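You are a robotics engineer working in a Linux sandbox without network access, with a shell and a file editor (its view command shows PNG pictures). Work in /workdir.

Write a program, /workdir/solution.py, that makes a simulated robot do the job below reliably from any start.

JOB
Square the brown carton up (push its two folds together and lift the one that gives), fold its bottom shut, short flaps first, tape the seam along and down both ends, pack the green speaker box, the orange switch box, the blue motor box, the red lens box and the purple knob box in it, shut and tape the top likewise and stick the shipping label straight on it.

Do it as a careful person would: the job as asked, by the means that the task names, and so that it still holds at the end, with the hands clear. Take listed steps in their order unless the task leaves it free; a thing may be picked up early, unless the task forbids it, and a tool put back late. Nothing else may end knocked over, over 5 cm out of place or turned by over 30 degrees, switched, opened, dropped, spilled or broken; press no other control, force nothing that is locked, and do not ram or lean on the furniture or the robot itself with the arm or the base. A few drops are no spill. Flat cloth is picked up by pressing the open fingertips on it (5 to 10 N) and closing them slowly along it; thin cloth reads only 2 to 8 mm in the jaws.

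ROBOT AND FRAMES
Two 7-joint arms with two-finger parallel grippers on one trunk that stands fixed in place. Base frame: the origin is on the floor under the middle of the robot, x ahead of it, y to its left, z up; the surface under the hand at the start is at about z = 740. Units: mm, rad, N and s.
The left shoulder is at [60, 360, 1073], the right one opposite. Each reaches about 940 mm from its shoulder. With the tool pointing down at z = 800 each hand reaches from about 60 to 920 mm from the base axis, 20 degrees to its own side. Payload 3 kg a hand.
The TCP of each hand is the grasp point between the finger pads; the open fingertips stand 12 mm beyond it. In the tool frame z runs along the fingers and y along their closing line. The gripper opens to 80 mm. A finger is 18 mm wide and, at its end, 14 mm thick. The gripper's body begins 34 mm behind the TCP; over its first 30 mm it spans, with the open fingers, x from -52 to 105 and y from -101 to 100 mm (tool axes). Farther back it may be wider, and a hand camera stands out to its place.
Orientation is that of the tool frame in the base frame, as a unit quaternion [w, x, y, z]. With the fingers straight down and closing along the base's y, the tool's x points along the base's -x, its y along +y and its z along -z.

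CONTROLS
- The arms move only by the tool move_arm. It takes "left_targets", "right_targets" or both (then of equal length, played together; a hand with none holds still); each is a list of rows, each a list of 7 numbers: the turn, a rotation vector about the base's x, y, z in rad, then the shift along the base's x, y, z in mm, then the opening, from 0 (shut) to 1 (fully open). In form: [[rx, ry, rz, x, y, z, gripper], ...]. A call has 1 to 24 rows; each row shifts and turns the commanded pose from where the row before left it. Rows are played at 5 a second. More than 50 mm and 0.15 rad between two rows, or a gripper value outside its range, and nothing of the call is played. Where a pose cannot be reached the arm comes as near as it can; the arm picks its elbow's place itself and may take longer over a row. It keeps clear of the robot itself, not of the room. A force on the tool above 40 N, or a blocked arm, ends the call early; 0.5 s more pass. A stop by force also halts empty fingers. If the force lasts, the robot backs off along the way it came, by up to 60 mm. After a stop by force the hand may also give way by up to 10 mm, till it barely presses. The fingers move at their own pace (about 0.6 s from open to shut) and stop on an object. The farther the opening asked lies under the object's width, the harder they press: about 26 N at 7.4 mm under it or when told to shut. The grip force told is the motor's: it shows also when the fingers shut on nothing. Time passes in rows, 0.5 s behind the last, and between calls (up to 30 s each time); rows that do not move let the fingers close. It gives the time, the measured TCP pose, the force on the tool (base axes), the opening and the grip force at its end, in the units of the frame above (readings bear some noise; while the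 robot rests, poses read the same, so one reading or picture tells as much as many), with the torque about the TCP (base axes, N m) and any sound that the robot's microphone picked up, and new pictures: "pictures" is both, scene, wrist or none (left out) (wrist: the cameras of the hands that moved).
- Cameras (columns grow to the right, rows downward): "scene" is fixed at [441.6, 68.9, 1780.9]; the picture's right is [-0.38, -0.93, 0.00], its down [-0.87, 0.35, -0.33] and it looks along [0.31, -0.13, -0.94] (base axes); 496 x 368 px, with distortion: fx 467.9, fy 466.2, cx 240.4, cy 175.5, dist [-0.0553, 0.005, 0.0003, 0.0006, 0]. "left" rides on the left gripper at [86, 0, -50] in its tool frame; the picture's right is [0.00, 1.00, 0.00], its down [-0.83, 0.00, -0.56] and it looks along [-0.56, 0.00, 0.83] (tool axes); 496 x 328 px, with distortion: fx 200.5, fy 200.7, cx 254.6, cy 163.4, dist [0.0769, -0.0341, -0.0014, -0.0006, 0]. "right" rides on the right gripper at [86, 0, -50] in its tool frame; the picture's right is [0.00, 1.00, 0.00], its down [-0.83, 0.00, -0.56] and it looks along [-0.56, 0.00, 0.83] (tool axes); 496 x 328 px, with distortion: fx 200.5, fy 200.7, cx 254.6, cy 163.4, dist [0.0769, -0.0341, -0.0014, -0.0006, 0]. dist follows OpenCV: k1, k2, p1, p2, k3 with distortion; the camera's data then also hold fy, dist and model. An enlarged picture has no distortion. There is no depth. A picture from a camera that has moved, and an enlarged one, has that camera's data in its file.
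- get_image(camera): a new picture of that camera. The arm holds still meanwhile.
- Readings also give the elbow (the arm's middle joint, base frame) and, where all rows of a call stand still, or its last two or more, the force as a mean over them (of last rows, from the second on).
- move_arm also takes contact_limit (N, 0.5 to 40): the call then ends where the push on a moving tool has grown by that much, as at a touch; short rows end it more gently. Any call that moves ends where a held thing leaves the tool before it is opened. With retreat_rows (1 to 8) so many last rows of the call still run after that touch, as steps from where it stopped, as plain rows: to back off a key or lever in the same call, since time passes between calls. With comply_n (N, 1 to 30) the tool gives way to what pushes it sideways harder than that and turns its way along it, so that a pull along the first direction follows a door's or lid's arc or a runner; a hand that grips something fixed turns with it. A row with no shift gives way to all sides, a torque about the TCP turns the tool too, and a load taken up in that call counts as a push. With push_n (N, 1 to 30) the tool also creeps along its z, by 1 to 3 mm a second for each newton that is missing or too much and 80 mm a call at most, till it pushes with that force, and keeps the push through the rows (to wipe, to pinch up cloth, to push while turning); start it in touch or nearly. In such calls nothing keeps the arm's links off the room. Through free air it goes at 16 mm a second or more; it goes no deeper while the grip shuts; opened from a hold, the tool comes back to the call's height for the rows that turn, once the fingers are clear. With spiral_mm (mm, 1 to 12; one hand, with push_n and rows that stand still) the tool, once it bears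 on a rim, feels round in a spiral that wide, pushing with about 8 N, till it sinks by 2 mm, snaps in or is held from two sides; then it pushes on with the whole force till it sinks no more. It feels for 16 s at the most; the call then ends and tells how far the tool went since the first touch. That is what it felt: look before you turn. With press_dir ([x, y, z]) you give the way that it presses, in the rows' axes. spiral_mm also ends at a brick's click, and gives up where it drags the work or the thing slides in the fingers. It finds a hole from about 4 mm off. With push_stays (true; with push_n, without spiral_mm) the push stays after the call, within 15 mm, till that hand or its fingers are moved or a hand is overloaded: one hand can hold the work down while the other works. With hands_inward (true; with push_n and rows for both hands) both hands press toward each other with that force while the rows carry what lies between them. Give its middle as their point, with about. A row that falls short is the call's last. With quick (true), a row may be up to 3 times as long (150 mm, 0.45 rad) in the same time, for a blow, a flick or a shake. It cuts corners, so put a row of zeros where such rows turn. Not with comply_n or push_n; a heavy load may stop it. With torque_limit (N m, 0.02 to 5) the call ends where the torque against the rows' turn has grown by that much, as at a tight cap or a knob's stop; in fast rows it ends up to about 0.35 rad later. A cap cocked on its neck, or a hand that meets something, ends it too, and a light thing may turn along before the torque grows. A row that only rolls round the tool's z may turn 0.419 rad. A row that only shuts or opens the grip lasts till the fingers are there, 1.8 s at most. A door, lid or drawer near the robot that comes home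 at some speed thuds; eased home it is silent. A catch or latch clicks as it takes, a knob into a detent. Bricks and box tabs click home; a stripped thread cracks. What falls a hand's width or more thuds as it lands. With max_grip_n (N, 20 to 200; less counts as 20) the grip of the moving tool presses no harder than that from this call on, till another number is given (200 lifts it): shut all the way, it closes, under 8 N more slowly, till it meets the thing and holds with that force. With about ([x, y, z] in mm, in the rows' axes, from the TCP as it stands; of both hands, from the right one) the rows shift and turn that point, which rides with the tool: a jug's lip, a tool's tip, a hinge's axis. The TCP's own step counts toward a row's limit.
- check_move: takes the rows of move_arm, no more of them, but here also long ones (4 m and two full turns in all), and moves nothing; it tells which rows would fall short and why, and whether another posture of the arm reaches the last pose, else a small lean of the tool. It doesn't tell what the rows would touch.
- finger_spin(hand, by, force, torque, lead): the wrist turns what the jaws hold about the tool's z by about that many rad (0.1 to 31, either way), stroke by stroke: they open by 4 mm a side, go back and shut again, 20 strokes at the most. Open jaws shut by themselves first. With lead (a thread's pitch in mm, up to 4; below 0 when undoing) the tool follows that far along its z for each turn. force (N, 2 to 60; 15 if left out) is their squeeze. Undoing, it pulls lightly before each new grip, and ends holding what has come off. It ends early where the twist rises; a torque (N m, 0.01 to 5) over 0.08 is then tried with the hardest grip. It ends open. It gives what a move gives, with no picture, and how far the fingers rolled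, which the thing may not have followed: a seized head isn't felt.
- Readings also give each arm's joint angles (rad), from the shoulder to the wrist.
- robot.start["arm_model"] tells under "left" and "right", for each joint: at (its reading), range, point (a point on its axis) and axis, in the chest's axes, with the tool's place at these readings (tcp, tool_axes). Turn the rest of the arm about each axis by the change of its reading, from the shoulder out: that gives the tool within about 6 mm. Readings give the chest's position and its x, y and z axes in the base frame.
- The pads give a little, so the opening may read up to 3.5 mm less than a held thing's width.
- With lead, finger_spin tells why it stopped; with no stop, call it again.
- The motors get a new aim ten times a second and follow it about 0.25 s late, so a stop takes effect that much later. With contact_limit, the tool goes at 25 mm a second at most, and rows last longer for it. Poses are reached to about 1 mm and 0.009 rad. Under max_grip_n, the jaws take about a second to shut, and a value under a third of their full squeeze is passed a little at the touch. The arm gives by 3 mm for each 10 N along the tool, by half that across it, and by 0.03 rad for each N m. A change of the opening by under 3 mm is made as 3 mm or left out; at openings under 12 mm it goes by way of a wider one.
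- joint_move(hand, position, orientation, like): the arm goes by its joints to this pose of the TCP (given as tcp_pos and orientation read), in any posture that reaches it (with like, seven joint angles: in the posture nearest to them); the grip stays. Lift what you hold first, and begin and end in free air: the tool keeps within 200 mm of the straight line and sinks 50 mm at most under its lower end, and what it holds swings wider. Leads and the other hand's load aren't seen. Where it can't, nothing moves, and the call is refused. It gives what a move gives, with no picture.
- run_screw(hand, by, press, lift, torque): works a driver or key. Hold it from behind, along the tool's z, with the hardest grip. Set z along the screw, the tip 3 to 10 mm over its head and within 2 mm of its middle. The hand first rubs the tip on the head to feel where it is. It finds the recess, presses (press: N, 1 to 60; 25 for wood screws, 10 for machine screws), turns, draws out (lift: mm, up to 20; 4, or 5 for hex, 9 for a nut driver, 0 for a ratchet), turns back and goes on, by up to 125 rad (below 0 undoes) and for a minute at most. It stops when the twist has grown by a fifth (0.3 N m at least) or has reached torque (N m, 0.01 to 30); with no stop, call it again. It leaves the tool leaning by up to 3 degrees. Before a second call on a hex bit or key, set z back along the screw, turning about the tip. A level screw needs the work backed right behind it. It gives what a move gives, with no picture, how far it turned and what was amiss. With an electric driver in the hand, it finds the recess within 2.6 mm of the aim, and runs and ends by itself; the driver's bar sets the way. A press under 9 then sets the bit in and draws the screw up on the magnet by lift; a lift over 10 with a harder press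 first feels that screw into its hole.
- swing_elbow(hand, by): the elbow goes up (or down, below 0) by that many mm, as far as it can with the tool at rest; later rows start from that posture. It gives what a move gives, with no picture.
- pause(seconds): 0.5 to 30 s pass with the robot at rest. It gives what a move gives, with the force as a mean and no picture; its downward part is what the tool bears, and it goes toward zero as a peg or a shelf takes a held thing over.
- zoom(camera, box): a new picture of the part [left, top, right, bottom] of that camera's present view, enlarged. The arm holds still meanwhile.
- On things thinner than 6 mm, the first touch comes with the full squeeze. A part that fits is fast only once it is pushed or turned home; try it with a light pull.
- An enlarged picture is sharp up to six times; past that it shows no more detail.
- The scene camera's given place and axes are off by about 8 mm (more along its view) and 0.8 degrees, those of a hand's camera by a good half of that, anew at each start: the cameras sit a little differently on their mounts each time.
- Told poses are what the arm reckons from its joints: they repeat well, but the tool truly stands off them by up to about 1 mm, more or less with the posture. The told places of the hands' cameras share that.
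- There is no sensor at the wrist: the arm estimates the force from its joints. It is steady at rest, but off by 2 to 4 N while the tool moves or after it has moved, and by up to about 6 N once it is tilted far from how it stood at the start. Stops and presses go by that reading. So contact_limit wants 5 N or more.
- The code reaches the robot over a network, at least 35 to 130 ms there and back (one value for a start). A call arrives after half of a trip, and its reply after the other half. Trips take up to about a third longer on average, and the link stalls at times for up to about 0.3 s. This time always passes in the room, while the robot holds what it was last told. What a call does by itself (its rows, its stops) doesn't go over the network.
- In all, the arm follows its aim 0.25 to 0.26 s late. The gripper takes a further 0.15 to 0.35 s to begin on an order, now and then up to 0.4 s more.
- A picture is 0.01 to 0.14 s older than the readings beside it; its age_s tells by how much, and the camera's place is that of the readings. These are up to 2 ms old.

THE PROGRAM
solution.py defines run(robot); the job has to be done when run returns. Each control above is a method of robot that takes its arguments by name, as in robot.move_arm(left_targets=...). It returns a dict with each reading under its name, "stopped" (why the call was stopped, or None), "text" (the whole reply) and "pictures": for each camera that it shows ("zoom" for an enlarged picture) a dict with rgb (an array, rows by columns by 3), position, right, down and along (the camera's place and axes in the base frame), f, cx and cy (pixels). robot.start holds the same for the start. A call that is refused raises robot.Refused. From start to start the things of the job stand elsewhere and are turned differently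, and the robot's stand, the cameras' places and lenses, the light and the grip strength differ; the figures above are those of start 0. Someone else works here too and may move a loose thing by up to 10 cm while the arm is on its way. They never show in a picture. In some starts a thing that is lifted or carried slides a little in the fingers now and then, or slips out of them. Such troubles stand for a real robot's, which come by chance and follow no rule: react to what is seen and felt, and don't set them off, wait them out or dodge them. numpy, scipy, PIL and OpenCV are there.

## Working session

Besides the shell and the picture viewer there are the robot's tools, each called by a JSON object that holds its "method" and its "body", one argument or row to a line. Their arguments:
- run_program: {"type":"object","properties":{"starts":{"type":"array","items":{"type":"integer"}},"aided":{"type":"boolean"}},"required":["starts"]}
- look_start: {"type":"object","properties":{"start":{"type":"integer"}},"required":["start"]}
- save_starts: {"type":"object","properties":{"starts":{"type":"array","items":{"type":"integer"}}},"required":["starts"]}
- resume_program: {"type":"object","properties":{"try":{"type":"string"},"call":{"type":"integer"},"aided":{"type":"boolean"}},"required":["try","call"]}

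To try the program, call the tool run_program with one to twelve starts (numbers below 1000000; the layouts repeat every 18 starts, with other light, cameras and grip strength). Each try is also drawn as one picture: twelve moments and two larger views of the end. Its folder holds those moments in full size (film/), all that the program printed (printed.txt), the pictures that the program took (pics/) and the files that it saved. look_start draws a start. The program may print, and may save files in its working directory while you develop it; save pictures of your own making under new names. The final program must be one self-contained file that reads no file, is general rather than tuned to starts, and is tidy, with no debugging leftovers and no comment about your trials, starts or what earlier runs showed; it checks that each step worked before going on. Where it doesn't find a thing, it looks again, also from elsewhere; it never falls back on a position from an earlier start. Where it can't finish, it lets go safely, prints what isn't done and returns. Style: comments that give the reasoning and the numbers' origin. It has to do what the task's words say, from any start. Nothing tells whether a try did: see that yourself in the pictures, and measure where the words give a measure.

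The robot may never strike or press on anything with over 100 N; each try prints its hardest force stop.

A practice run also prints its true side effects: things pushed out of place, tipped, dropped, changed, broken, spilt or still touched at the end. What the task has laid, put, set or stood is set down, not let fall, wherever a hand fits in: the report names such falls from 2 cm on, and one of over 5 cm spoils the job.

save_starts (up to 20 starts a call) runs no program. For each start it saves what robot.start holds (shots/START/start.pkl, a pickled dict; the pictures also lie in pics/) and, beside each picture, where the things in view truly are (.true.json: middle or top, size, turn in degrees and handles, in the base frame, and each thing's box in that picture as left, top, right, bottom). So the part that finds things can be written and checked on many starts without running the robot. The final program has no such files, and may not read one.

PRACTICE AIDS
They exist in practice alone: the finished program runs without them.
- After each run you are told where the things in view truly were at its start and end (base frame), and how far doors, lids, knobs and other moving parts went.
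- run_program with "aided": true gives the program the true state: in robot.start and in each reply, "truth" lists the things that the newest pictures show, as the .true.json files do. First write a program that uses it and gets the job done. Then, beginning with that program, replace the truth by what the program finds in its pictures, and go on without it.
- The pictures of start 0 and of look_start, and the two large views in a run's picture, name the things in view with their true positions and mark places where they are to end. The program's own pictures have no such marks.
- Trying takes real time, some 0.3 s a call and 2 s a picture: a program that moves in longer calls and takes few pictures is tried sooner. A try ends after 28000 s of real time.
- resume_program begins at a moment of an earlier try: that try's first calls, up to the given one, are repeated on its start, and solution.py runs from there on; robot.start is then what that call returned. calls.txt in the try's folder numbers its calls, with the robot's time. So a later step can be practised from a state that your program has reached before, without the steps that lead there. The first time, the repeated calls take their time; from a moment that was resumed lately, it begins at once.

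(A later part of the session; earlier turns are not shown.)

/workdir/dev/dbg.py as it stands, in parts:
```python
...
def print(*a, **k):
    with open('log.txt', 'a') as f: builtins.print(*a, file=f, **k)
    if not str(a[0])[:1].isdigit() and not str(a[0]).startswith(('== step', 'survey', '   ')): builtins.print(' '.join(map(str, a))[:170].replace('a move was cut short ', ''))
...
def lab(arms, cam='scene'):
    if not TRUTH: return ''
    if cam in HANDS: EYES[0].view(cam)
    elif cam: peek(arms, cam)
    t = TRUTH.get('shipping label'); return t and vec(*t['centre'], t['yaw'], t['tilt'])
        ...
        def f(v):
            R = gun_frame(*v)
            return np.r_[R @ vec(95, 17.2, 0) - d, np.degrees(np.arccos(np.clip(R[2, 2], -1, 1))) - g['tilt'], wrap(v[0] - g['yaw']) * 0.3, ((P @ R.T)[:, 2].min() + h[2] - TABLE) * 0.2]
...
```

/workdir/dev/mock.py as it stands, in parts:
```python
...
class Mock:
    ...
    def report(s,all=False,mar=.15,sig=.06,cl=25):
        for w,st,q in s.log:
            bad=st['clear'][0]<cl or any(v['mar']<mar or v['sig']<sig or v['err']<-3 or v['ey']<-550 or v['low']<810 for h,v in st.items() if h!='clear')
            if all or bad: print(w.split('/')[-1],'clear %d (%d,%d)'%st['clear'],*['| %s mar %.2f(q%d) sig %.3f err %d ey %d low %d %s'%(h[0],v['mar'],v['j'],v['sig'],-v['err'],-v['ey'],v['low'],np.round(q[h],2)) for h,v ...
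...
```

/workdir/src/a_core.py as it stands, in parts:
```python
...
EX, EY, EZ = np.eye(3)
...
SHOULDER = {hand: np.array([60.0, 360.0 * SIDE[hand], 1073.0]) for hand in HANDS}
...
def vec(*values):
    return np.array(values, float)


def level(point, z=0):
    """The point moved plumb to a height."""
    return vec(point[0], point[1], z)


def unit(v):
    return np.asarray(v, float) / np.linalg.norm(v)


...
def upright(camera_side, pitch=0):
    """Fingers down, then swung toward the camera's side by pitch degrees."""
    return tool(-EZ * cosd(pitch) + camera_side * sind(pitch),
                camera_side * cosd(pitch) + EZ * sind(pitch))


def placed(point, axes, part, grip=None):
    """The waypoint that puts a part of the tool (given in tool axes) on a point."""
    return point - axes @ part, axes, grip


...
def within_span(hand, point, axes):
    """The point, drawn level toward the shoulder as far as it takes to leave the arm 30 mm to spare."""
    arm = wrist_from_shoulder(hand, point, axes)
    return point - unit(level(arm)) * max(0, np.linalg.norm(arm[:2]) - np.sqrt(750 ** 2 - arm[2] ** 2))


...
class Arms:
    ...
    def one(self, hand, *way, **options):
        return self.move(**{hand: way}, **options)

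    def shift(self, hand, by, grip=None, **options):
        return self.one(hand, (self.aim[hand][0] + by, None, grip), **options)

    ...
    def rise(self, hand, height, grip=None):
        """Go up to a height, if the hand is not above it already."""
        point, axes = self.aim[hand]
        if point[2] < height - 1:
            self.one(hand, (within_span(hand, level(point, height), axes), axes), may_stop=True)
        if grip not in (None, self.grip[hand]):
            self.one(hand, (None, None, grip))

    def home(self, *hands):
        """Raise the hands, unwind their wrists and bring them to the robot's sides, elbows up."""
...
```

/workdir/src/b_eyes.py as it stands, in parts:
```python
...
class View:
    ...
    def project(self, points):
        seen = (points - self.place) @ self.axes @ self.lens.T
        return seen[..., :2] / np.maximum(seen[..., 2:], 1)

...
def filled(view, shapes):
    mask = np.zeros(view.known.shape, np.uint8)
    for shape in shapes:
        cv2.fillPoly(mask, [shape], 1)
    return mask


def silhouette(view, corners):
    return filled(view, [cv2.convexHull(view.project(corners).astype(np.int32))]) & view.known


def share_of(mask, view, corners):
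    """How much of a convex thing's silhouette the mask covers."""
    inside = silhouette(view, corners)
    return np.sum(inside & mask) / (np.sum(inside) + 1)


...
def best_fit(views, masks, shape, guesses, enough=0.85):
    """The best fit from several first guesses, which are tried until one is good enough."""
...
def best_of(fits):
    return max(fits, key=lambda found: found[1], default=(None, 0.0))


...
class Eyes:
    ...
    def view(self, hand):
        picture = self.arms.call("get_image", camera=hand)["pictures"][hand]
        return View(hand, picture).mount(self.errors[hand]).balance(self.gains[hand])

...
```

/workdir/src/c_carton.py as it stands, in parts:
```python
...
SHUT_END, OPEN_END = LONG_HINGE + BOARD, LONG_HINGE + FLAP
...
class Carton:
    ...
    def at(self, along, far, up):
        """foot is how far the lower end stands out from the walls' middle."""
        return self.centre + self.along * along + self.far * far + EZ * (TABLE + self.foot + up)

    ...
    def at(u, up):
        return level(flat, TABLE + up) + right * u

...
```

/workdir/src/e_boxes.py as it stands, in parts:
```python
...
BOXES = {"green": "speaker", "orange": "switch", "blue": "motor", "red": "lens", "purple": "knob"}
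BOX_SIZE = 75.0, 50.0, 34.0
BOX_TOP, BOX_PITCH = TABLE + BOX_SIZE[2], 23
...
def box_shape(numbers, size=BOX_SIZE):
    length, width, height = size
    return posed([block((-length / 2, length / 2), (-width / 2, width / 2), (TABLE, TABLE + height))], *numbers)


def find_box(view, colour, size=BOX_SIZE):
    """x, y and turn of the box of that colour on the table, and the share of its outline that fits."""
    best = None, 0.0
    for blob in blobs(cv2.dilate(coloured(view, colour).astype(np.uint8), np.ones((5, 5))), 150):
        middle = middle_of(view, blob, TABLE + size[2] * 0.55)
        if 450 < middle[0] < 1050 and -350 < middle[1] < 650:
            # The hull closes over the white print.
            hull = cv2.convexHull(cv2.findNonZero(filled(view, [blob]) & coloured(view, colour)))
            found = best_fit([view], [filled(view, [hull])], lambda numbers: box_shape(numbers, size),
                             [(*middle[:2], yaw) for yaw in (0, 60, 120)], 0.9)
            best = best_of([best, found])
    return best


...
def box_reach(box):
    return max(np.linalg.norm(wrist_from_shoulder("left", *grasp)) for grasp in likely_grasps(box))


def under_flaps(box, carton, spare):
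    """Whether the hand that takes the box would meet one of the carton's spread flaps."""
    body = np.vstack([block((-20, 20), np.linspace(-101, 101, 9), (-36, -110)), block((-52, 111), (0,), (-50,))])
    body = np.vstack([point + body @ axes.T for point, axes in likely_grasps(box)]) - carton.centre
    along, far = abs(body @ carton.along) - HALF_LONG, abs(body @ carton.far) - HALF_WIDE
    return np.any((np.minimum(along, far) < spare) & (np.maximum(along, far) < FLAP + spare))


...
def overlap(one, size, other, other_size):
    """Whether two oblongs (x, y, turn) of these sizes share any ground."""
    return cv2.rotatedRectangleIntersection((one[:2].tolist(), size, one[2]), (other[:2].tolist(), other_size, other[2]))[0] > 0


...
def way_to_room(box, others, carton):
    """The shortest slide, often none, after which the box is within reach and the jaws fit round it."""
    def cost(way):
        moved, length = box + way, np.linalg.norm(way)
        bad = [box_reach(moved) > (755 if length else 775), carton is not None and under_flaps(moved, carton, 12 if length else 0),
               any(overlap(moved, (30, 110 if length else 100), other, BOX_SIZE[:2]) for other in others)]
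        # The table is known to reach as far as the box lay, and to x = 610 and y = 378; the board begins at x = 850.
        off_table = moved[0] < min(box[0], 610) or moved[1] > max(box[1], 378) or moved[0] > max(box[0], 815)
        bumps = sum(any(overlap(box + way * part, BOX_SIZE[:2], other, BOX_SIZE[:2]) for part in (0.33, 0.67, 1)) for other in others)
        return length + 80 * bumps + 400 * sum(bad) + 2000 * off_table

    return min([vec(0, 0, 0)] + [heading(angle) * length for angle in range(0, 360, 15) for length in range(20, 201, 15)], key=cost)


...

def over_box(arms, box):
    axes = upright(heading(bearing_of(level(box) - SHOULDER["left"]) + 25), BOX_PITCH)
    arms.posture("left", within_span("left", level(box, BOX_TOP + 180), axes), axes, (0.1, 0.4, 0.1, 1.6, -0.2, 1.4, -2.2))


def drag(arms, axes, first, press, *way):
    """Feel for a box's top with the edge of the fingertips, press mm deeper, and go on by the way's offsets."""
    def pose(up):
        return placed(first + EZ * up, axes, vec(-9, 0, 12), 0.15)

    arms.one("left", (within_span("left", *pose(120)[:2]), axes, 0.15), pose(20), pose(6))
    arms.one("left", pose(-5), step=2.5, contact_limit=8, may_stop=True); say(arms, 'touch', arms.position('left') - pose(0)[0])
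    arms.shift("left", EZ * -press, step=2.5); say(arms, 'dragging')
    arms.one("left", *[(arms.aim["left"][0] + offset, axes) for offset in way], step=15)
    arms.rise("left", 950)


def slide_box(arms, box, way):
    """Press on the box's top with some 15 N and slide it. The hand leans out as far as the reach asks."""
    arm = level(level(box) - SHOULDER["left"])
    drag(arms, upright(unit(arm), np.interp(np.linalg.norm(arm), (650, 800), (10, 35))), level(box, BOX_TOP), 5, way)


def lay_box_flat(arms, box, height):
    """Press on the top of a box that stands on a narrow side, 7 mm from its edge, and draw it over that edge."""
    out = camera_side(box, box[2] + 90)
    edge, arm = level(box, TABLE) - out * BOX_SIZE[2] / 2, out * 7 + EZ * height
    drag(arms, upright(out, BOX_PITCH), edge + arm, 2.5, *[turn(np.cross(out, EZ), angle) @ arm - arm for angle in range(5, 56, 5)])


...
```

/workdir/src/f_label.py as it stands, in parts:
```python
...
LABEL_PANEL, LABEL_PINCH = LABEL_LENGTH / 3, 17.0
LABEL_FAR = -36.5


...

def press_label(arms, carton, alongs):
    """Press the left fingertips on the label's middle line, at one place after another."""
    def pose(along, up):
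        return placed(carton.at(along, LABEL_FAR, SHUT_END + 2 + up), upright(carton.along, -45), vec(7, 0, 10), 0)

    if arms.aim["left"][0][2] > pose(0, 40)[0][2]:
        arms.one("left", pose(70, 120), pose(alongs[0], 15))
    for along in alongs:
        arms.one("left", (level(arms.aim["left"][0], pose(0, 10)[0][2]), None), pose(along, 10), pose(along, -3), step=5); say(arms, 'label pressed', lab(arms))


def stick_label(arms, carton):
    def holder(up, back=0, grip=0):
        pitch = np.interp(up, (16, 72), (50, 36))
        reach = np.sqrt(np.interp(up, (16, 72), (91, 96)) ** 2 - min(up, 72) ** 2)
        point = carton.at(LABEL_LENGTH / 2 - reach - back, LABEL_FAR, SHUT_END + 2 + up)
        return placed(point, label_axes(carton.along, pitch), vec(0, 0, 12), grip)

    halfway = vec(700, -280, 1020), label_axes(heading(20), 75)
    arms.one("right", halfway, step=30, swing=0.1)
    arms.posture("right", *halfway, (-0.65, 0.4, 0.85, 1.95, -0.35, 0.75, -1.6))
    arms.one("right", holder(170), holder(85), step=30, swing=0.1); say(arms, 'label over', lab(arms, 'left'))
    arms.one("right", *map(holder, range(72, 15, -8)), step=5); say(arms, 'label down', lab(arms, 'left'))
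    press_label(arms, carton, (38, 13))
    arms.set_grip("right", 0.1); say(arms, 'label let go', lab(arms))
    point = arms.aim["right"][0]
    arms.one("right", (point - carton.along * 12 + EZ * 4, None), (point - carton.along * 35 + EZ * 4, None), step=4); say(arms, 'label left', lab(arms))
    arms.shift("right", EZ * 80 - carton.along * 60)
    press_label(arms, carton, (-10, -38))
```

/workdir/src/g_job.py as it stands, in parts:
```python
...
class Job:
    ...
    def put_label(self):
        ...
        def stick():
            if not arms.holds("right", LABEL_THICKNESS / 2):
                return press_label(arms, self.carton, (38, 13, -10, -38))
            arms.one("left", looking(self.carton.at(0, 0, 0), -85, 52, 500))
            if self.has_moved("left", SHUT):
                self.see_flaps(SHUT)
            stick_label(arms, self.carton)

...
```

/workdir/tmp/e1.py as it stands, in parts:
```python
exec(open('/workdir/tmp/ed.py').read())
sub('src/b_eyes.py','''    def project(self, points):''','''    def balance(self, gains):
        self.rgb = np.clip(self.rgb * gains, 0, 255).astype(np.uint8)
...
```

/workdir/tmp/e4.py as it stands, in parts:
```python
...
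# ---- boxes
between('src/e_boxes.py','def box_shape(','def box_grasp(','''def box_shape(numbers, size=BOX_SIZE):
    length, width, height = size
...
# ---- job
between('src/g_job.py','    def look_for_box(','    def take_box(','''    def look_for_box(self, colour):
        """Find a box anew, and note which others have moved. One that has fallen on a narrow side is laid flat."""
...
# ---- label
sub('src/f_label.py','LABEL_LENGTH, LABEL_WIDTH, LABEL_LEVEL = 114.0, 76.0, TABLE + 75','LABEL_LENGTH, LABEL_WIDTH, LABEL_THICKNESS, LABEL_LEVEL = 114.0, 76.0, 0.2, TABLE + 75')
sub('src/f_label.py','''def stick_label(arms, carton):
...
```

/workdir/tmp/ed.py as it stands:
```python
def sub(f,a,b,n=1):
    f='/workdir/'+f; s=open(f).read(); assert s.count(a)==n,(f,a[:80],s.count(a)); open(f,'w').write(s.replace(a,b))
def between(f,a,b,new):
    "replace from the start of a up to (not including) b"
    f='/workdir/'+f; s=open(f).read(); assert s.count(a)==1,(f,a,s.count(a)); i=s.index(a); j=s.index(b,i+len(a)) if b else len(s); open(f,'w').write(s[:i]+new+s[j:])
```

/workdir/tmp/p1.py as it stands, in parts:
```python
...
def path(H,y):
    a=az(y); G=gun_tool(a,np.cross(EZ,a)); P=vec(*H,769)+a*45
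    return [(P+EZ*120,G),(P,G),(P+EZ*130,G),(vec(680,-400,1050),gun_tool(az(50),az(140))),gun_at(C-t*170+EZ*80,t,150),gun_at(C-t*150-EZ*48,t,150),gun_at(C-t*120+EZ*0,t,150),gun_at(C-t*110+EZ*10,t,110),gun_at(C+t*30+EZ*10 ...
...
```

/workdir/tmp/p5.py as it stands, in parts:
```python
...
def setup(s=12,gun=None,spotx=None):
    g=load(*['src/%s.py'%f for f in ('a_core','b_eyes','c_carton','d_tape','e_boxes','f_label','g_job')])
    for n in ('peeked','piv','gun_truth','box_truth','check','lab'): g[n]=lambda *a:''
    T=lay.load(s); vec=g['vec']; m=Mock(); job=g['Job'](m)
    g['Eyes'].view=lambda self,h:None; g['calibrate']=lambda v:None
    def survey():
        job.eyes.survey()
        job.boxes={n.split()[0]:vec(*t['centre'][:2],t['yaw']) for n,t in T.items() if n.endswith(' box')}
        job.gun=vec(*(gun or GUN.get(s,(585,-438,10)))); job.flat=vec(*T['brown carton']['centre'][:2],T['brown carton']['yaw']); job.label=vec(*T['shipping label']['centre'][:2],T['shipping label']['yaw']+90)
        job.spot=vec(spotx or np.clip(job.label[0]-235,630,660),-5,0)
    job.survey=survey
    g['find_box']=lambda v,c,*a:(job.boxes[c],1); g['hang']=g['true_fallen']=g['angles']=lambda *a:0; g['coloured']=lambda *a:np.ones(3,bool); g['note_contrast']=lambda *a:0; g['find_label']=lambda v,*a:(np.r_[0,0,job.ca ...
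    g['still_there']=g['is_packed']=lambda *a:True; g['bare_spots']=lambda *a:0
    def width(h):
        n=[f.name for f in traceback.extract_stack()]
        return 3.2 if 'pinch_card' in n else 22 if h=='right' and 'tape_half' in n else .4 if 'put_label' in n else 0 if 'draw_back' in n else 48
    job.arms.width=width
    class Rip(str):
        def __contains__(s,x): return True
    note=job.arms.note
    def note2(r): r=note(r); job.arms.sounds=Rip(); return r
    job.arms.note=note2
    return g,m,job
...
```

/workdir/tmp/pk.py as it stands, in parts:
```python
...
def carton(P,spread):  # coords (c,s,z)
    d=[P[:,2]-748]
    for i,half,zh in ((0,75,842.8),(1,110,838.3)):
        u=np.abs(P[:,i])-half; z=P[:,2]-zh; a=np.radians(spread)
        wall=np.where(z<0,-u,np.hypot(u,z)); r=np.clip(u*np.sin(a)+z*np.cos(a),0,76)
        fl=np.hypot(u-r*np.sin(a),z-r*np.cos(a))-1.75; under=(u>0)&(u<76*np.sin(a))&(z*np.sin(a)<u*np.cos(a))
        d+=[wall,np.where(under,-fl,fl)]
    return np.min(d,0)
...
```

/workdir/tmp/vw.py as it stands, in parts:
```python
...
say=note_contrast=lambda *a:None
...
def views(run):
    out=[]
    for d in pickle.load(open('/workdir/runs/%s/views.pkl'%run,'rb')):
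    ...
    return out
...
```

```bash
cd /workdir; ls -l --time-style=full-iso runs/070_start32/ runs/070_start1032 solution.py | cut -c30-120; grep -E "^== step" runs/070_start32/log.txt; grep -E "tape|in hand|label|end " runs/070_start32/log.txt | cut -c1-200 | tail -32; grep -h -A1 -E " dragging" runs/066_start*/log.txt | grep -v dragging | cut -c1-150;  grep -h -B4 -E " dragging" runs/066_start*/log.txt | grep -E "green|red|blue|purple|orange" | grep -v search | cut -c1-150
```

```text
3 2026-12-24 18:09:02.523131486 +0000 solution.py



3913 1970-01-01 00:00:00.000000000 +0000 calls.txt
4096 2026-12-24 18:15:50.005634443 +0000 film
6335 1970-01-01 00:00:00.000000000 +0000 film.png
8720 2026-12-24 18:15:37.088820121 +0000 log.txt
4096 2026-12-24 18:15:20.435555560 +0000 pics
 632 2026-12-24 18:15:37.088820121 +0000 printed.txt
3393 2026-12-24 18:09:27.846931979 +0000 solution.py
2203 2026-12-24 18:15:37.089633899 +0000 states.pkl
0748 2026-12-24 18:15:37.093633899 +0000 views.pkl



9161 1970-01-01 00:00:00.000000000 +0000 calls.txt
4096 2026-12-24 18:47:13.057713867 +0000 film
7166 1970-01-01 00:00:00.000000000 +0000 film.png
2809 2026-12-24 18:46:29.075724145 +0000 log.txt
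2288 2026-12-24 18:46:28.416267733 +0000 pics
 741 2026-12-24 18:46:29.075724145 +0000 printed.txt
3393 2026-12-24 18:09:32.239992811 +0000 solution.py
6704 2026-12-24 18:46:29.078036856 +0000 states.pkl
0611 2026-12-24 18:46:29.121712014 +0000 views.pkl
== step 0 from call 0 t 0.0
== step 1 from call 17 t 12.7
== step 2 from call 139 t 229.6
== step 3 from call 188 t 340.3
== step 4 from call 203 t 367.0
== step 5 from call 226 t 438.0
== step 6 from call 436 t 768.8
== step 7 from call 481 t 850.3
== step 8 from call 497 t 891.4
== step 9 from call 610 t 1077.1
== step 10 from call 640 t 1160.4
== step 11 from call 843 t 1490.1
survey label [ 870.3 -295.6    0.1] [870.0, -295.0, 815.0] gun [ 584.4 -490.5   10.5] [ 585. -489.   10.] flat [ 701.5  -20.  -104.3] {'green': array([806.3, 149. , -12.6]), 'orange': array([634. , 31
246 in hand 0.95 L [-2.2 -2.9  7.6] R [ 0.   1.9 -5.9]  piv 0.3 h [-44.9  -0.4   0.1]
272 in hand 0.93 L [-0.9 -2.6  7.2] R [-1.8  1.2 -3.6]  piv 1.0 h [-44.6  -1.    0.1]
309 tape [35 29 26 28 28 29 29 27 29 28 31 27 26 26 25]
371 in hand 0.95 L [-1.  -1.8  7. ] R [ 0.   0.6 -4.8]  piv 0.2 h [-45.6  -0.4  -0.2]
397 in hand 0.92 L [-0.6 -0.4  7.2] R [ 0.6  2.5 -4.5]  piv 1.1 h [-44.7  -0.7  -0. ]
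436 tape [36 30 28 28 28 29 29 29 29 30 29 28 25 25 23]
660 in hand 0.95 L [ 0.1 -1.7  5.1] R [ 0.6  0.7 -4.8]  piv 0.6 h [-44.5  -0.7   0.3]
683 in hand 0.94 L [-0.4 -1.4  6.2] R [ 0.8  0.9 -4.5]  piv 0.4 h [-44.6   0.3   0.4]
721 tape [35 29 28 27 28 30 30 31 29 27 29 30 24 22 22]
783 in hand 0.94 L [-0.4 -1.4  2.3] R [ 0.9  1.9 -4.6]  piv 0.2 h [-44.2   0.2   0.4]
805 in hand 0.94 L [-0.2 -1.8  2.2] R [ 0.   1.6 -3.8]  piv 0.3 h [-45.    0.4   0.7]
843 tape [32 28 26 28 29 29 29 28 29 29 28 30 24 23 22]
847 search L [ 0.8 -2.4 -1.7] R [-0.9 -1.5 -0.5]  label (array([ 870.2, -295.9,    0.1]), 0.987205810546875)
847 label L [ 0.8 -2.4 -1.7] R [-0.9 -1.5 -0.5]  [ 870.2 -295.9    0.1] [ 870. -295.  815.  -90.    0.]
854 label pinched L [-1.1 -1.4 -3. ] R [-0.6 -1.   2.9]  0.3 [ 875. -295.  835.  -90.   34.]
857 label lifted L [-0.2 -1.5 -2.1] R [ 0.6 -0.7 -0.1]  0.3 [ 805. -296.  972.  -90.   48.]
863 label over L [-0.2 -1.  -1.3] R [-0.6  0.3  0.3]  [592.   4. 901.  24.  46.]
865 label down L [ 0.7 -1.2 -1.9] R [0.7 2.6 3.7]  [597. -10. 860.  24.   1.]
868 label pressed L [-0.8 -1.3 -0.8] R [-0.3  1.8  4.6]  [597. -10. 860.  24.   1.]
870 label pressed L [ 0.1 -1.6 -0.7] R [-0.2  2.   4.6]  [597. -10. 860.  24.   1.]
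872 label let go L [ 0.1 -1.9 -0.6] R [0.8 0.7 2.6]  [598. -11. 858.  24.   1.]
874 label left L [-0.3 -1.4 -0.1] R [-0.1  0.9 -1.5]  [600. -15. 846.  24.   1.]
877 label pressed L [-0.1  0.5 15.4] R [ 0.1 -0.2  0. ]  [604. -24. 846.  24.   1.]
879 label pressed L [ 0.1 -2.1 16.3] R [-0.2 -0.2  0.2]  [617. -51. 846.  25.   1.]
889 end L [ 1.3 -2.1 -2.6] R [ 1.2 -1.7 -1. ]  [616.5 -54.1 -64.5] 0.9886902618408203 [617. -51. 846.  25.   1.]
76 search L [2.2 1.5 1.7] R [0.7 0.4 0. ]  purple box (array([737.1, 217.3, -60.8,  75. ,  50. ,  34. ]), 1.0)
--
48 search L [ 1.4  0.2 -1. ] R [0.9 1.4 1. ]  purple box (array([861.6, 307.4, -67.8,  75. ,  50. ,  34. ]), 1.0)
--
58 search L [0.3 2.3 0.4] R [1.8 1.4 0. ]  purple box (array([804.4, 319.5, -71.2,  75. ,  50. ,  34. ]), 1.0)
--
68 search L [-0.2  0.8 -0.1] R [2.3 2.3 0.6]  purple box (array([767.3, 328.5, -72.3,  75. ,  50. ,  34. ]), 1.0)
--
48 search L [ 0.2 -0.2 -0.2] R [0.  0.1 0.1]  purple box (array([781.6, 281.4,  92. ,  75. ,  50. ,  34. ]), 1.0)
```

View /workdir/runs/070_start32/film.png

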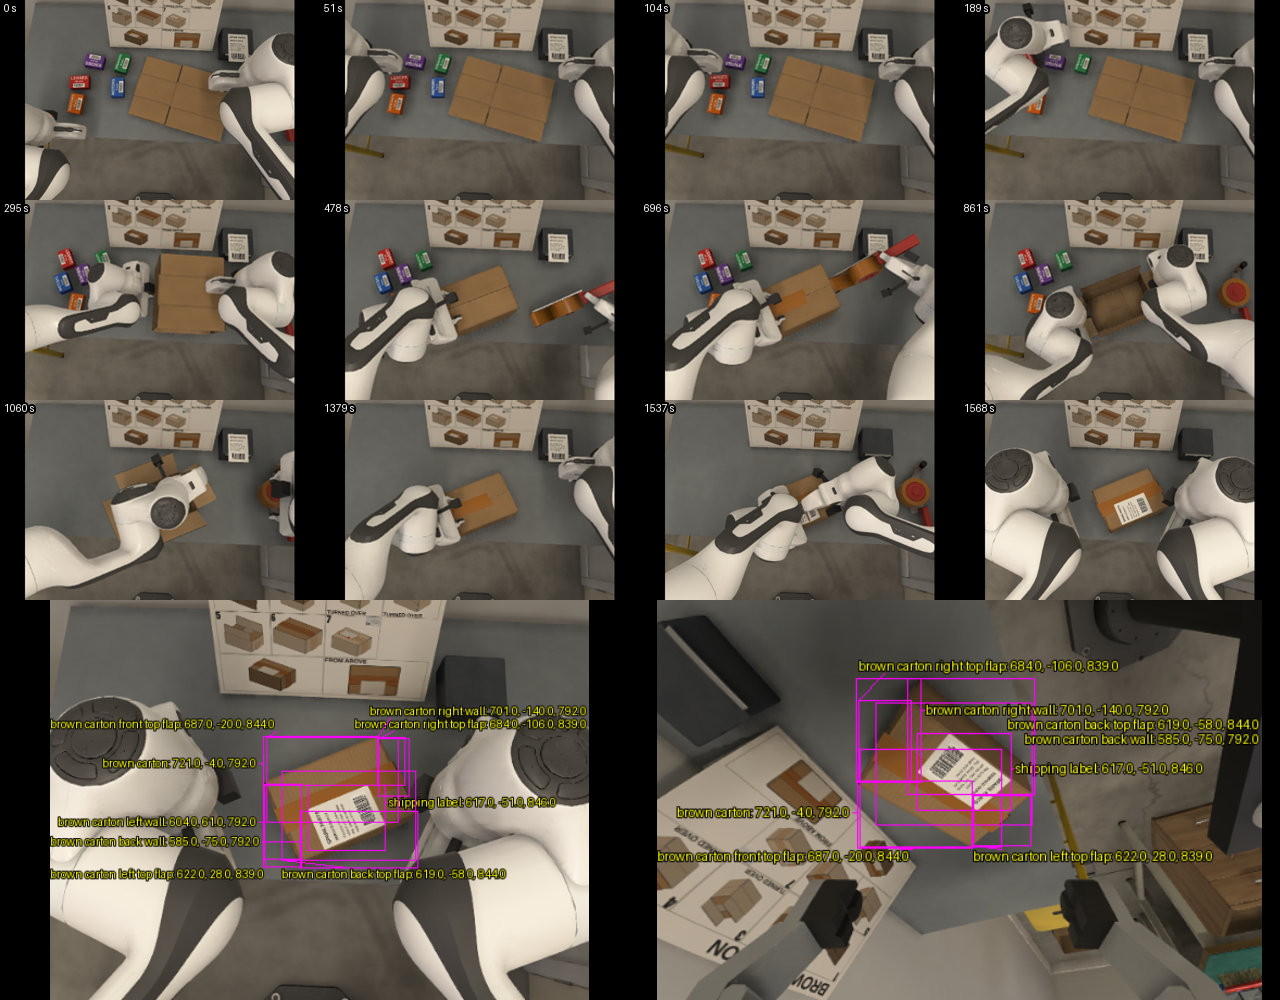

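```bash
cd /workdir; sed -n '/^def stick_label/,$p' tmp/src_ctx8/f_label.py; grep -h -E "label (pressed|over|down|let|left)" runs/063_start1/log.txt runs/063_start13/log.txt | cut -c1-150; sed -n 855,882p runs/070_start32/calls.txt | cut -c1-250; ls runs/070_start32/pics | tail -40 | tr '\n' ' '
```

```text
def stick_label(arms, carton):
    def holder(up, back=0, grip=0):
        pitch = np.interp(up, (16, 72), (50, 36))
        reach = np.sqrt(np.interp(up, (16, 72), (91, 96)) ** 2 - min(up, 72) ** 2)
        point = carton.at(LABEL_LENGTH / 2 - reach - back, LABEL_FAR, SHUT_END + 2 + up)
        return placed(point, label_axes(carton.along, pitch), vec(0, 0, 12), grip)

    def presser(along, up, far=0):
        return placed(carton.at(along, LABEL_FAR + far, SHUT_END + 2 + up), upright(carton.along, -45), vec(7, 0, 10), 0)

    halfway = vec(700, -280, 1020), label_axes(heading(20), 75)
    arms.one("right", halfway, step=30, swing=0.1)
    arms.posture("right", *halfway, (-0.65, 0.4, 0.85, 1.95, -0.35, 0.75, -1.6))
    arms.one("right", holder(170), holder(85), step=30, swing=0.1); say(arms, 'label over', lab(arms, 'left'))
    for ups in ((72, 64), (56, 48), (40, 32), (24, 16)):
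        arms.one("right", *map(holder, ups), step=5); say(arms, 'label down', lab(arms, 'left'))
    arms.one("left", presser(70, 120), presser(38, 15))
    arms.one("left", presser(38, -3), step=5); say(arms, 'label pressed', lab(arms))
    arms.one("left", presser(38, 8), presser(13, 8), presser(13, -3), step=5); say(arms, 'label pressed', lab(arms))
    arms.set_grip("right", 0.1); say(arms, 'label let go', lab(arms))
    point = arms.aim["right"][0]
    arms.one("right", (point - carton.along * 12 + EZ * 4, None), (point - carton.along * 35 + EZ * 4, None), step=4); say(arms, 'label left', lab(arms))
    arms.shift("right", EZ * 80 - carton.along * 60)
    arms.one("right", looking(carton.at(0, LABEL_FAR, SHUT_END), 100, 55, 280)); say(arms, 'label left', lab(arms, 'right'))
    for along in (-10, -38):
        arms.one("left", (arms.aim["left"][0] + EZ * 14, None), presser(along, 11), presser(along, -3), step=5); say(arms, 'label pressed', lab(arms, 'right'))
    arms.shift("left", EZ * 100)
1793 label over L [0.2 0.  0.8] R [-0.8  0.7  2.4]  [592.   0. 904.  24.  47.]
1795 label down L [0.5 0.5 0.6] R [-1.7  1.6  1.1]  [593.  -6. 884.  24.  44.]
1797 label down L [0.6 0.3 1. ] R [-1.1  0.7  2.6]  [595.  -8. 877.  24.  33.]
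1799 label down L [0.9 0.1 1.1] R [-2.2  2.1  1.3]  [597. -13. 869.  24.  23.]
1801 label down L [0.6 0.3 0.9] R [-1.9  2.1  3.1]  [597. -13. 861.  24.   3.]
1804 label pressed L [-2.8  1.1 10.1] R [-0.9 -1.8  2.4]  [597. -14. 861.  24.   3.]
1806 label pressed L [1.5 0.6 7.3] R [0.6 2.4 1.4]  [597. -13. 861.  23.   2.]
1808 label let go L [1.1 0.2 6.7] R [-1.7  1.5  1.7]  [597. -15. 860.  24.   1.]
1810 label left L [1.3 0.4 6.7] R [-1.   2.1  2.1]  [600. -20. 847.  24.   1.]
1813 label left L [ 1.5 -0.7  6.1] R [-0.1  0.7  0.5]  [600. -20. 847.  24.   1.]
1815 label pressed L [ 0.3  0.8 20.1] R [0.9 0.  1.3]  [603. -27. 847.  24.   1.]
1817 label pressed L [-1.5  1.  21. ] R [1.2 0.7 1.8]  [615. -52. 847.  25.   1.]
924 label over L [-0.7 -0.1  0.6] R [-3.9  0.  -0.4]  [615.   3. 900.  24.  49.]
926 label down L [-0.7  0.2 -0.9] R [-3.9 -0.9 -1.3]  [617.   1. 883.  24.  42.]
928 label down L [-1.  -0.6 -1.9] R [-2.5  0.1 -1.1]  [619.  -4. 875.  24.  31.]
930 label down L [-1.3  0.4 -2.4] R [-2.1  0.2  0.1]  [620.  -8. 867.  24.  20.]
932 label down L [-1.2  0.1 -2.4] R [-3.7  1.4  3.4]  [621.  -9. 860.  24.   1.]
935 label pressed L [-3.7  0.7  5.5] R [-3.7  1.4  2.3]  [622.  -9. 860.  24.   1.]
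937 label pressed L [-2.3 -0.3  4.4] R [-2.8  2.3  2.2]  [622.  -9. 860.  24.   1.]
939 label let go L [-2.6  0.3  4.6] R [-2.7  1.3  0.3]  [622. -10. 859.  24.   1.]
941 label left L [-2.7  0.4  4.9] R [-3.   1.7 -0.9]  [624. -14. 846.  24.   1.]
944 label left L [-2.7 -0.7  4.2] R [-2.9 -1.4 -0.5]  [624. -14. 846.  24.   1.]
946 label pressed L [-0.4 -1.  19.3] R [-2.7 -0.5  0.8]  [629. -22. 846.  24.   1.]
948 label pressed L [ 1.1 -1.  17.5] R [-2.9 -0.5  0.8]  [641. -48. 846.  25.   1.]
855 1511.4 s move_arm
856 1512.8 s move_arm
857 1512.9 s get_image
858 1514.5 s move_arm
859 1514.6 s get_image
860 1517.2 s move_arm
861 1518.8 s joint_move
862 1523.7 s move_arm
863 1523.8 s get_image
864 1528.0 s move_arm
865 1528.1 s get_image
866 1530.5 s move_arm
867 1532.1 s move_arm
868 1532.2 s get_image
869 1535.3 s move_arm
870 1535.4 s get_image
871 1537.0 s move_arm
872 1537.2 s get_image
873 1539.8 s move_arm
874 1539.9 s get_image
875 1541.1 s move_arm
876 1543.9 s move_arm
877 1544.0 s get_image
878 1547.0 s move_arm
879 1547.1 s get_image
880 1548.6 s move_arm
881 1553.9 s move_arm
882 1555.1 s joint_move
866_right.json 866_right.png 867_right.json 867_right.png 883_right.json 883_right.png 899_right.json 899_right.png 905_left.json 905_left.png 906_right.json 906_right.png 910_right.json 910_right.png 917_right.json 917_right.png 920_right.json 920_right.png 922_left.json 922_left.png 926_left.json 926_left.png 928_left.json 928_left.png 931_scene.json 931_scene.png 933_scene.json 933_scene.png 935_scene.json 935_scene.png 937_scene.json 937_scene.png 940_scene.json 940_scene.png 942_scene.json 942_scene.png 951_left.json 951_left.png 952_right.json 952_right.png 
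```

```bash
cd /workdir; cp -r src tmp/src_ctx9; cat > tmp/e2.py <<'E'
exec(open('/workdir/tmp/ed.py').read())
between('src/f_label.py','def press_label','def stick_label','''def press_label(arms, carton, alongs, lean=10, grip=0.4):
    """Press the edge of the left fingertips on the label with about 8 N, at one place after another."""
    def pose(along, up):
        return placed(carton.at(along, LABEL_FAR, SHUT_END + up), upright(carton.along, -lean), vec(9, 0, 12), grip)

    if arms.aim["left"][0][2] > pose(0, 60)[0][2]:
        arms.one("left", pose(70, 120), pose(alongs[0], 15))
    for along in alongs:
        arms.one("left", pose(along, 10), pose(along, -6), step=5); say(arms, 'label pressed', lab(arms))
        if along != alongs[-1]:
            arms.one("left", pose(along, 10))


''')
sub('src/f_label.py','''    press_label(arms, carton, (38, 13))
''','''    # The left hand leans far out of the right one's way. Further along, its camera would meet the carton.
    press_label(arms, carton, (38, 18), 45, 0)
''')
sub('src/f_label.py','''    arms.shift("right", EZ * 80 - carton.along * 60)
    press_label(arms, carton, (-10, -38))''','''    arms.shift("right", EZ * 80 - carton.along * 110)
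    arms.shift("left", EZ * 20)
    press_label(arms, carton, LABEL_PRESSES)''')
sub('src/f_label.py','LABEL_FAR = -36.5\n','LABEL_FAR, LABEL_PRESSES = -36.5, (48, 24, 0, -24, -48)\n')
sub('src/g_job.py','press_label(arms, self.carton, (38, 13, -10, -38))','press_label(arms, self.carton, LABEL_PRESSES)')
between('src/e_boxes.py','def drag(','def lay_box_flat','''def drag(arms, axes, first, press, *way):
    """Feel for a box's top with the edge of the fingertips, press mm deeper, and go on by the way's offsets."""
    def pose(up):
        return placed(first + EZ * up, axes, vec(-9, 0, 12), 0.15)

    arms.one("left", (within_span("left", *pose(120)[:2]), axes, 0.15), pose(20), pose(6))
    if not arms.one("left", pose(-7), step=2.5, contact_limit=8, may_stop=True):
        arms.shift("left", EZ * -press, step=2.5); say(arms, 'dragging')
        arms.one("left", *[(arms.aim["left"][0] + offset, axes) for offset in way], step=5, contact_limit=22, may_stop=True); say(arms, 'dragged')
    arms.rise("left", 950)


def slide_box(arms, box, way):
    """Press on the box's top with some 12 N and slide it. The hand leans out as far as the reach asks.
    The table grips so well that a box tips forward unless it is pressed behind its middle."""
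    arm = level(level(box) - unit(way) * 14 - SHOULDER["left"])
    reach = min(np.linalg.norm(arm), 935)
    axes = upright(unit(arm), np.interp(reach, (650, 800, 880, 935), (10, 35, 45, 62)))
    drag(arms, axes, level(SHOULDER["left"] + unit(arm) * reach, BOX_TOP), 6, way)


''')
sub('src/e_boxes.py','''        bad = [box_reach(moved) > (755 if length else 775), carton is not None and under_flaps(moved, carton, 12 if length else 0),
               any(overlap(moved, (30, 110 if length else 100), other, BOX_SIZE[:2]) for other in others)]
''','''        bad = [2 * (box_reach(moved) > (755 if length else 775)), carton is not None and under_flaps(moved, carton, 12 if length else 0),
               any(overlap(moved, (30, 110 if length else 100), other, BOX_SIZE[:2]) for other in others)]
''')
sub('src/e_boxes.py','range(20, 201, 15)','range(20, 261, 15)')
sub('src/e_boxes.py','''            found = best_fit([view], [filled(view, [hull])], lambda numbers: box_shape(numbers, size),
                             [(*middle[:2], yaw) for yaw in (0, 60, 120)], 0.9)
            best = best_of([best, found])
''','''            found, share = best_fit([view], [filled(view, [hull])], lambda numbers: box_shape(numbers, size),
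                                    [(*middle[:2], yaw) for yaw in (0, 60, 120)], 0.9)
            if share:
                best = best_of([best, (found, share * in_sight(view, box_shape(found, size)[0]))])
''')
sub('src/b_eyes.py','''def share_of(''','''def in_sight(view, corners):
    """How much of a convex thing is inside the picture and clear of the fingers."""
    area = cv2.contourArea(cv2.convexHull(view.project(corners).astype(np.float32)))
    return min(1.0, np.sum(silhouette(view, corners)) / area)


def share_of(''')
E
python3 tmp/e2.py; cat > tmp/q6.py <<'E'
exec(open('/workdir/tmp/vw.py').read())
V=views('070_start1032')
for v in V[10:14]:
    print(v.call,[(c,np.round(f[0]).tolist() if f[1] else None,round(f[1],2)) for c in BOXES for f in [find_box(v,c)]])
E
python3 tmp/q6.py; cat dev/mock.py | sed -n 1,73p
```

```text
23 [('green', [675.0, 410.0, 69.0], 1.0), ('orange', [744.0, 174.0, 68.0], 1.0), ('blue', [704.0, 276.0, 101.0], 1.0), ('red', [583.0, 170.0, -10.0], 1.0), ('purple', [885.0, 309.0, -68.0], 1.0)]
26 [('green', [661.0, 403.0, 159.0], np.float64(0.21)), ('orange', [745.0, 175.0, 69.0], np.float64(0.42)), ('blue', [706.0, 277.0, 100.0], 1.0), ('red', [584.0, 169.0, -9.0], np.float64(0.46)), ('purple', [888.0, 310.0, 111.0], np.float64(0.27))]
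38 [('green', [667.0, 425.0, -20.0], np.float64(0.13)), ('orange', [745.0, 174.0, 69.0], 1.0), ('blue', [785.0, 410.0, 24.0], 1.0), ('red', None, 0.0), ('purple', [888.0, 310.0, -69.0], 1.0)]
48 [('green', [676.0, 410.0, 69.0], 1.0), ('orange', [744.0, 175.0, 69.0], 1.0), ('blue', [784.0, 410.0, 25.0], 0.96), ('red', [582.0, 170.0, -10.0], 1.0), ('purple', [966.0, 330.0, -63.0], 1.0)]
"""Kinematic stand-in for the robot: follows rows by min-norm IK, logs margins and clearances."""
import sys; sys.path.insert(0,'/workdir/dev')
import numpy as np, traceback
from scipy.spatial.transform import Rotation as Rot
from kin import ARM, rodr
from plan import jac, logm
def seg(a,b,n): return a+(b-a)*np.linspace(0,1,n)[:,None]
HANDPTS=np.array([(0,y,z,20) for y in np.linspace(-81,81,7) for z in (-56,-90)]+[(-35,0,-62,18),(93,0,-67,19),(55,0,-85,10),(0,0,-15,14)])
def spheres(h,q):
    p,R,P,A=ARM[h].fk(q,True)
    S=[np.c_[seg(P[1],P[3],6),np.full(6,62)],np.c_[seg(P[3],P[5],10),np.linspace(62,52,10)],np.c_[seg(P[5],p-R[:,2]*207,3),np.full(3,52)],
       np.c_[seg(p-R[:,2]*240,p-R[:,2]*140,4),np.full(4,45)],np.c_[p+HANDPTS[:,:3]@R.T,HANDPTS[:,3]]]
    return np.vstack(S),P
def clear(qL,qR):
    a,_=spheres('left',qL); b,_=spheres('right',qR)
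    d=np.linalg.norm(a[:,None,:3]-b[None,:,:3],axis=2)-a[:,None,3]-b[None,:,3]
    i,j=np.unravel_index(d.argmin(),d.shape); return d.min(),i,j
class Refused(Exception): pass
class Mock:
    Refused=Refused
    def __init__(s,qL=(0.134,-0.072,0.127,2.152,0.01,1.061,0.255),qR=(0.141,0.201,0.082,1.953,-0.019,0.988,0.232)):
        s.q={'left':np.array(qL,float),'right':np.array(qR,float)}; s.g={'left':1,'right':1}; s.log=[]; s.t=0
        s.cmd={h:ARM[h].fk(s.q[h]) for h in s.q}; s.start=s.reply()
    def reply(s):
        r={'text':'','stopped':None,'pictures':{},'t':s.t}
        for h in s.q:
            p,R=s.cmd[h]; x,y,z,w=Rot.from_matrix(R).as_quat()
            r.update({h+'_tcp_pos':list(p),h+'_orientation':[w,x,y,z],h+'_contact_force':[0,0,0],h+'_grip_width':80*s.g[h],h+'_finger_force':0,h+'_joint angles':list(s.q[h]),h+'_torque':[0,0,0]})
        return r
    def where(s):
        return '/'.join('%s:%d'%(f.name,f.lineno) for f in traceback.extract_stack() if f.filename.endswith(('solution.py','prog')) and f.name not in ('<lambda>','move','one','shift','set_grip','posture','call','rise','run','<module>'))
    def measure(s,st,hands):
        for h in hands:
            A=ARM[h]; q=s.q[h]; a,B,J,P=jac(A,q); m=A.margin(q); S,_=spheres(h,q)
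            v=dict(mar=m.min(),sig=np.linalg.svd(J,compute_uv=False)[-1],err=-np.linalg.norm(a-s.cmd[h][0]),ey=-abs(P[3][1]),low=(S[:23,2]-S[:23,3]).min())
            for k,x in v.items():
                if x<st[h].get(k,1e9):
                    st[h][k]=x
                    if k=='mar': st[h]['j']=m.argmin()+1
        c=clear(s.q['left'],s.q['right'])
        if c[0]<st['clear'][0]: st['clear']=c
    def move_arm(s,left_targets=None,right_targets=None,**k):
        T={h:t for h,t in (('left',left_targets),('right',right_targets)) if t}; st={'clear':(1e9,),**{h:{} for h in T}}
        for i in range(len(next(iter(T.values())))):
            for h,t in T.items():
                r=np.array(t[i]); p,R=s.cmd[h]; s.g[h]=r[6]; q=s.q[h]
                for f in (.5,1):
                    p1=p+r[3:6]*f; R1=Rot.from_rotvec(r[:3]*f).as_matrix()@R
                    for it in range(12):
                        a,B,J,P=jac(ARM[h],q); e=np.r_[(p1-a)/1000,logm(R1@B.T)]
                        if np.abs(e).max()<3e-4: break
                        q=np.clip(q+J.T@np.linalg.solve(J@J.T+1e-4*np.eye(6),e),*ARM[h].rng.T)
                s.q[h]=q; s.cmd[h]=(p1,R1)
            s.measure(st,T); s.t+=.2
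        s.t+=.5; s.log.append((s.where(),st,{h:s.q[h].copy() for h in T})); return s.reply()
    def joint_move(s,hand,position,orientation,like):
        w,x,y,z=orientation; R=Rot.from_quat([x,y,z,w]).as_matrix(); p=np.array(position)
        q,e,r=ARM[hand].ik(p,R,np.array(like,float),null=0); q0=s.q[hand]; p0=s.cmd[hand][0]; st={'clear':(1e9,),hand:{}}; dev=0; sink=0
        for f in np.linspace(0,1,12):
            s.q[hand]=q0+(q-q0)*f; s.cmd[hand]=ARM[hand].fk(s.q[hand]); s.measure(st,[hand])
            dev=max(dev,np.linalg.norm(s.cmd[hand][0]-(p0+(p-p0)*f))); sink=max(sink,min(p0[2],p[2])-s.cmd[hand][0][2])
        s.cmd[hand]=(p,R); s.measure(st,[hand]); s.t+=3
        s.log.append((s.where()+' JOINT dev %d sink %d'%(dev,sink),st,{hand:q.copy()})); return s.reply()
    def pause(s,seconds): s.t+=seconds; return s.reply()
    def get_image(s,camera): r=s.reply(); r['pictures']={camera:None}; return r
    def report(s,all=False,mar=.15,sig=.06,cl=25):
        for w,st,q in s.log:
            bad=st['clear'][0]<cl or any(v['mar']<mar or v['sig']<sig or v['err']<-3 or v['ey']<-550 or v['low']<810 for h,v in st.items() if h!='clear')
            if all or bad: print(w.split('/')[-1],'clear %d (%d,%d)'%st['clear'],*['| %s mar %.2f(q%d) sig %.3f err %d ey %d low %d %s'%(h[0],v['mar'],v['j'],v['sig'],-v['err'],-v['ey'],v['low'],np.round(q[h],2)) for h,v in st.items() if h!='clear'])
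def load(*files):
    g={'say':lambda *a:0,'peek':lambda *a:0,'angles':lambda:'','J':lambda *a:'','zoom':lambda *a:0,'print':lambda *a,**k:0}
    for f in files: exec(compile(open('/workdir/'+f).read(),f+'.prog','exec'),g)
    return g
```

```bash
cd /workdir; cat > tmp/p7.py <<'E'
import sys; sys.path.insert(0,'/workdir/tmp')
from p5 import *
g,m,job=setup(6); vec=g['vec']; arms=job.arms
job.survey(); arms.home('left','right'); m.log=[]
one=arms.one
def one2(hand,*way,**o):
    r=one(hand,*way,**o); return False if o.get('contact_limit')==8 else r
arms.one=one2
for box,way in ((vec(970,331,-63),vec(-200,-20,0)),(vec(990,360,0),vec(-220,0,0)),(vec(900,250,0),vec(-120,60,0)),(vec(720,312,96),vec(20,0,0))):
    print(box); arms.home('left'); m.log=[]
    g['over_box'](arms,box); g['slide_box'](arms,box,way); m.report(cl=30)
job.carton=g['Carton'](job.spot,115,54); arms.home('left','right'); m.log=[]
g['Job'].see_flaps=lambda *a:0; job.views=[0]
job.put_label(); m.report(cl=40)
E
python3 tmp/p7.py 2>&1 | cut -c1-220
```

```text
Traceback (most recent call last):
  File "/workdir/tmp/p7.py", line 4, in <module>
    job.survey(); arms.home('left','right'); m.log=[]
    ~~~~~~~~~~^^
  File "/workdir/tmp/p5.py", line 16, in survey
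    job.eyes.survey()
    ~~~~~~~~~~~~~~~^^
  File "src/b_eyes.py.prog", line 237, in survey
AttributeError: 'NoneType' object has no attribute 'hand'
```

```bash
cd /workdir; python3 - <<'E'
exec(open('/workdir/tmp/ed.py').read())
sub('tmp/p5.py',"g['Eyes'].view=lambda self,h:None;","g['Eyes'].view=lambda self,h:type('V',(),dict(hand=h,balance=lambda s,x:s))(); g['white_balance']=lambda v:1;")
E
python3 tmp/p7.py 2>&1 | cut -c1-220
```

```text
[970. 331. -63.]
drag:147 clear 469 (19,36) | l mar 0.00(q2) sig 0.005 err 87 ey 372 low 790 [ 0.03  1.73  0.    0.18 -0.    0.13 -3.14]
drag:148 clear 509 (19,35) | l mar 0.00(q2) sig 0.052 err 111 ey 351 low 870 [ 0.03  1.73  0.    0.1  -0.    0.36 -3.14]
drag:149 clear 511 (19,35) | l mar 0.00(q2) sig 0.052 err 94 ey 350 low 870 [ 0.03  1.73  0.    0.1  -0.    0.38 -3.14]
drag:150 clear 518 (36,35) | l mar 0.00(q2) sig 0.011 err 26 ey 350 low 755 [ 0.08  1.21 -0.03  1.43  0.03 -0.53 -3.12]
drag:150 clear 512 (9,35) | l mar 0.00(q6) sig 0.138 err 41 ey 336 low 755 [ 0.2   1.06 -0.15  1.83  0.02 -0.58 -2.99]
drag:151 clear 429 (36,35) | l mar 0.00(q6) sig 0.172 err 33 ey 319 low 800 [ 0.22  0.61 -0.18  2.06 -0.02 -0.55 -3.01]
[990. 360.   0.]
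drag:147 clear 491 (19,36) | l mar 0.09(q2) sig 0.002 err 32 ey 375 low 767 [-0.    1.64  0.    0.53 -0.   -0.11 -3.14]
drag:148 clear 553 (19,35) | l mar 0.07(q2) sig 0.009 err 37 ey 360 low 755 [-0.    1.66  0.01  0.53  0.   -0.13 -3.15]
drag:149 clear 587 (36,35) | l mar 0.00(q2) sig 0.019 err 59 ey 410 low 736 [-0.34  1.73  0.71  0.61 -1.1  -0.15 -2.83]
drag:150 clear 400 (15,35) | l mar 0.00(q2) sig 0.000 err 190 ey 373 low 741 [ 0.    1.26 -0.    1.37 -0.   -0.58 -3.14]
drag:150 clear 545 (9,35) | l mar 0.00(q6) sig 0.130 err 67 ey 360 low 741 [-0.    1.06  0.    1.88 -0.   -0.58 -3.14]
drag:151 clear 476 (36,35) | l mar 0.00(q6) sig 0.179 err 58 ey 360 low 787 [-0.    0.61  0.    2.1   0.   -0.58 -3.14]
[900. 250.   0.]
[720. 312.  96.]
press_label:59 clear 39 (37,23) | l mar 0.74(q4) sig 0.112 err 0 ey 351 low 931 [ 0.24  0.46  0.38  2.08  1.72  0.26 -2.25]
press_label:61 clear 22 (37,23) | l mar 0.80(q6) sig 0.106 err 0 ey 278 low 910 [ 0.27  0.55  0.38  2.    1.76  0.23 -2.29]
stick_label:80 clear 31 (37,23) | r mar 0.58(q7) sig 0.172 err 0 ey 475 low 937 [-0.63  1.1   1.14  1.84 -0.36  0.84 -3.07]
stick_label:82 clear 34 (37,23) | r mar 0.54(q7) sig 0.169 err 0 ey 488 low 938 [-0.68  1.1   1.15  1.82 -0.35  0.89 -3.11]
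```

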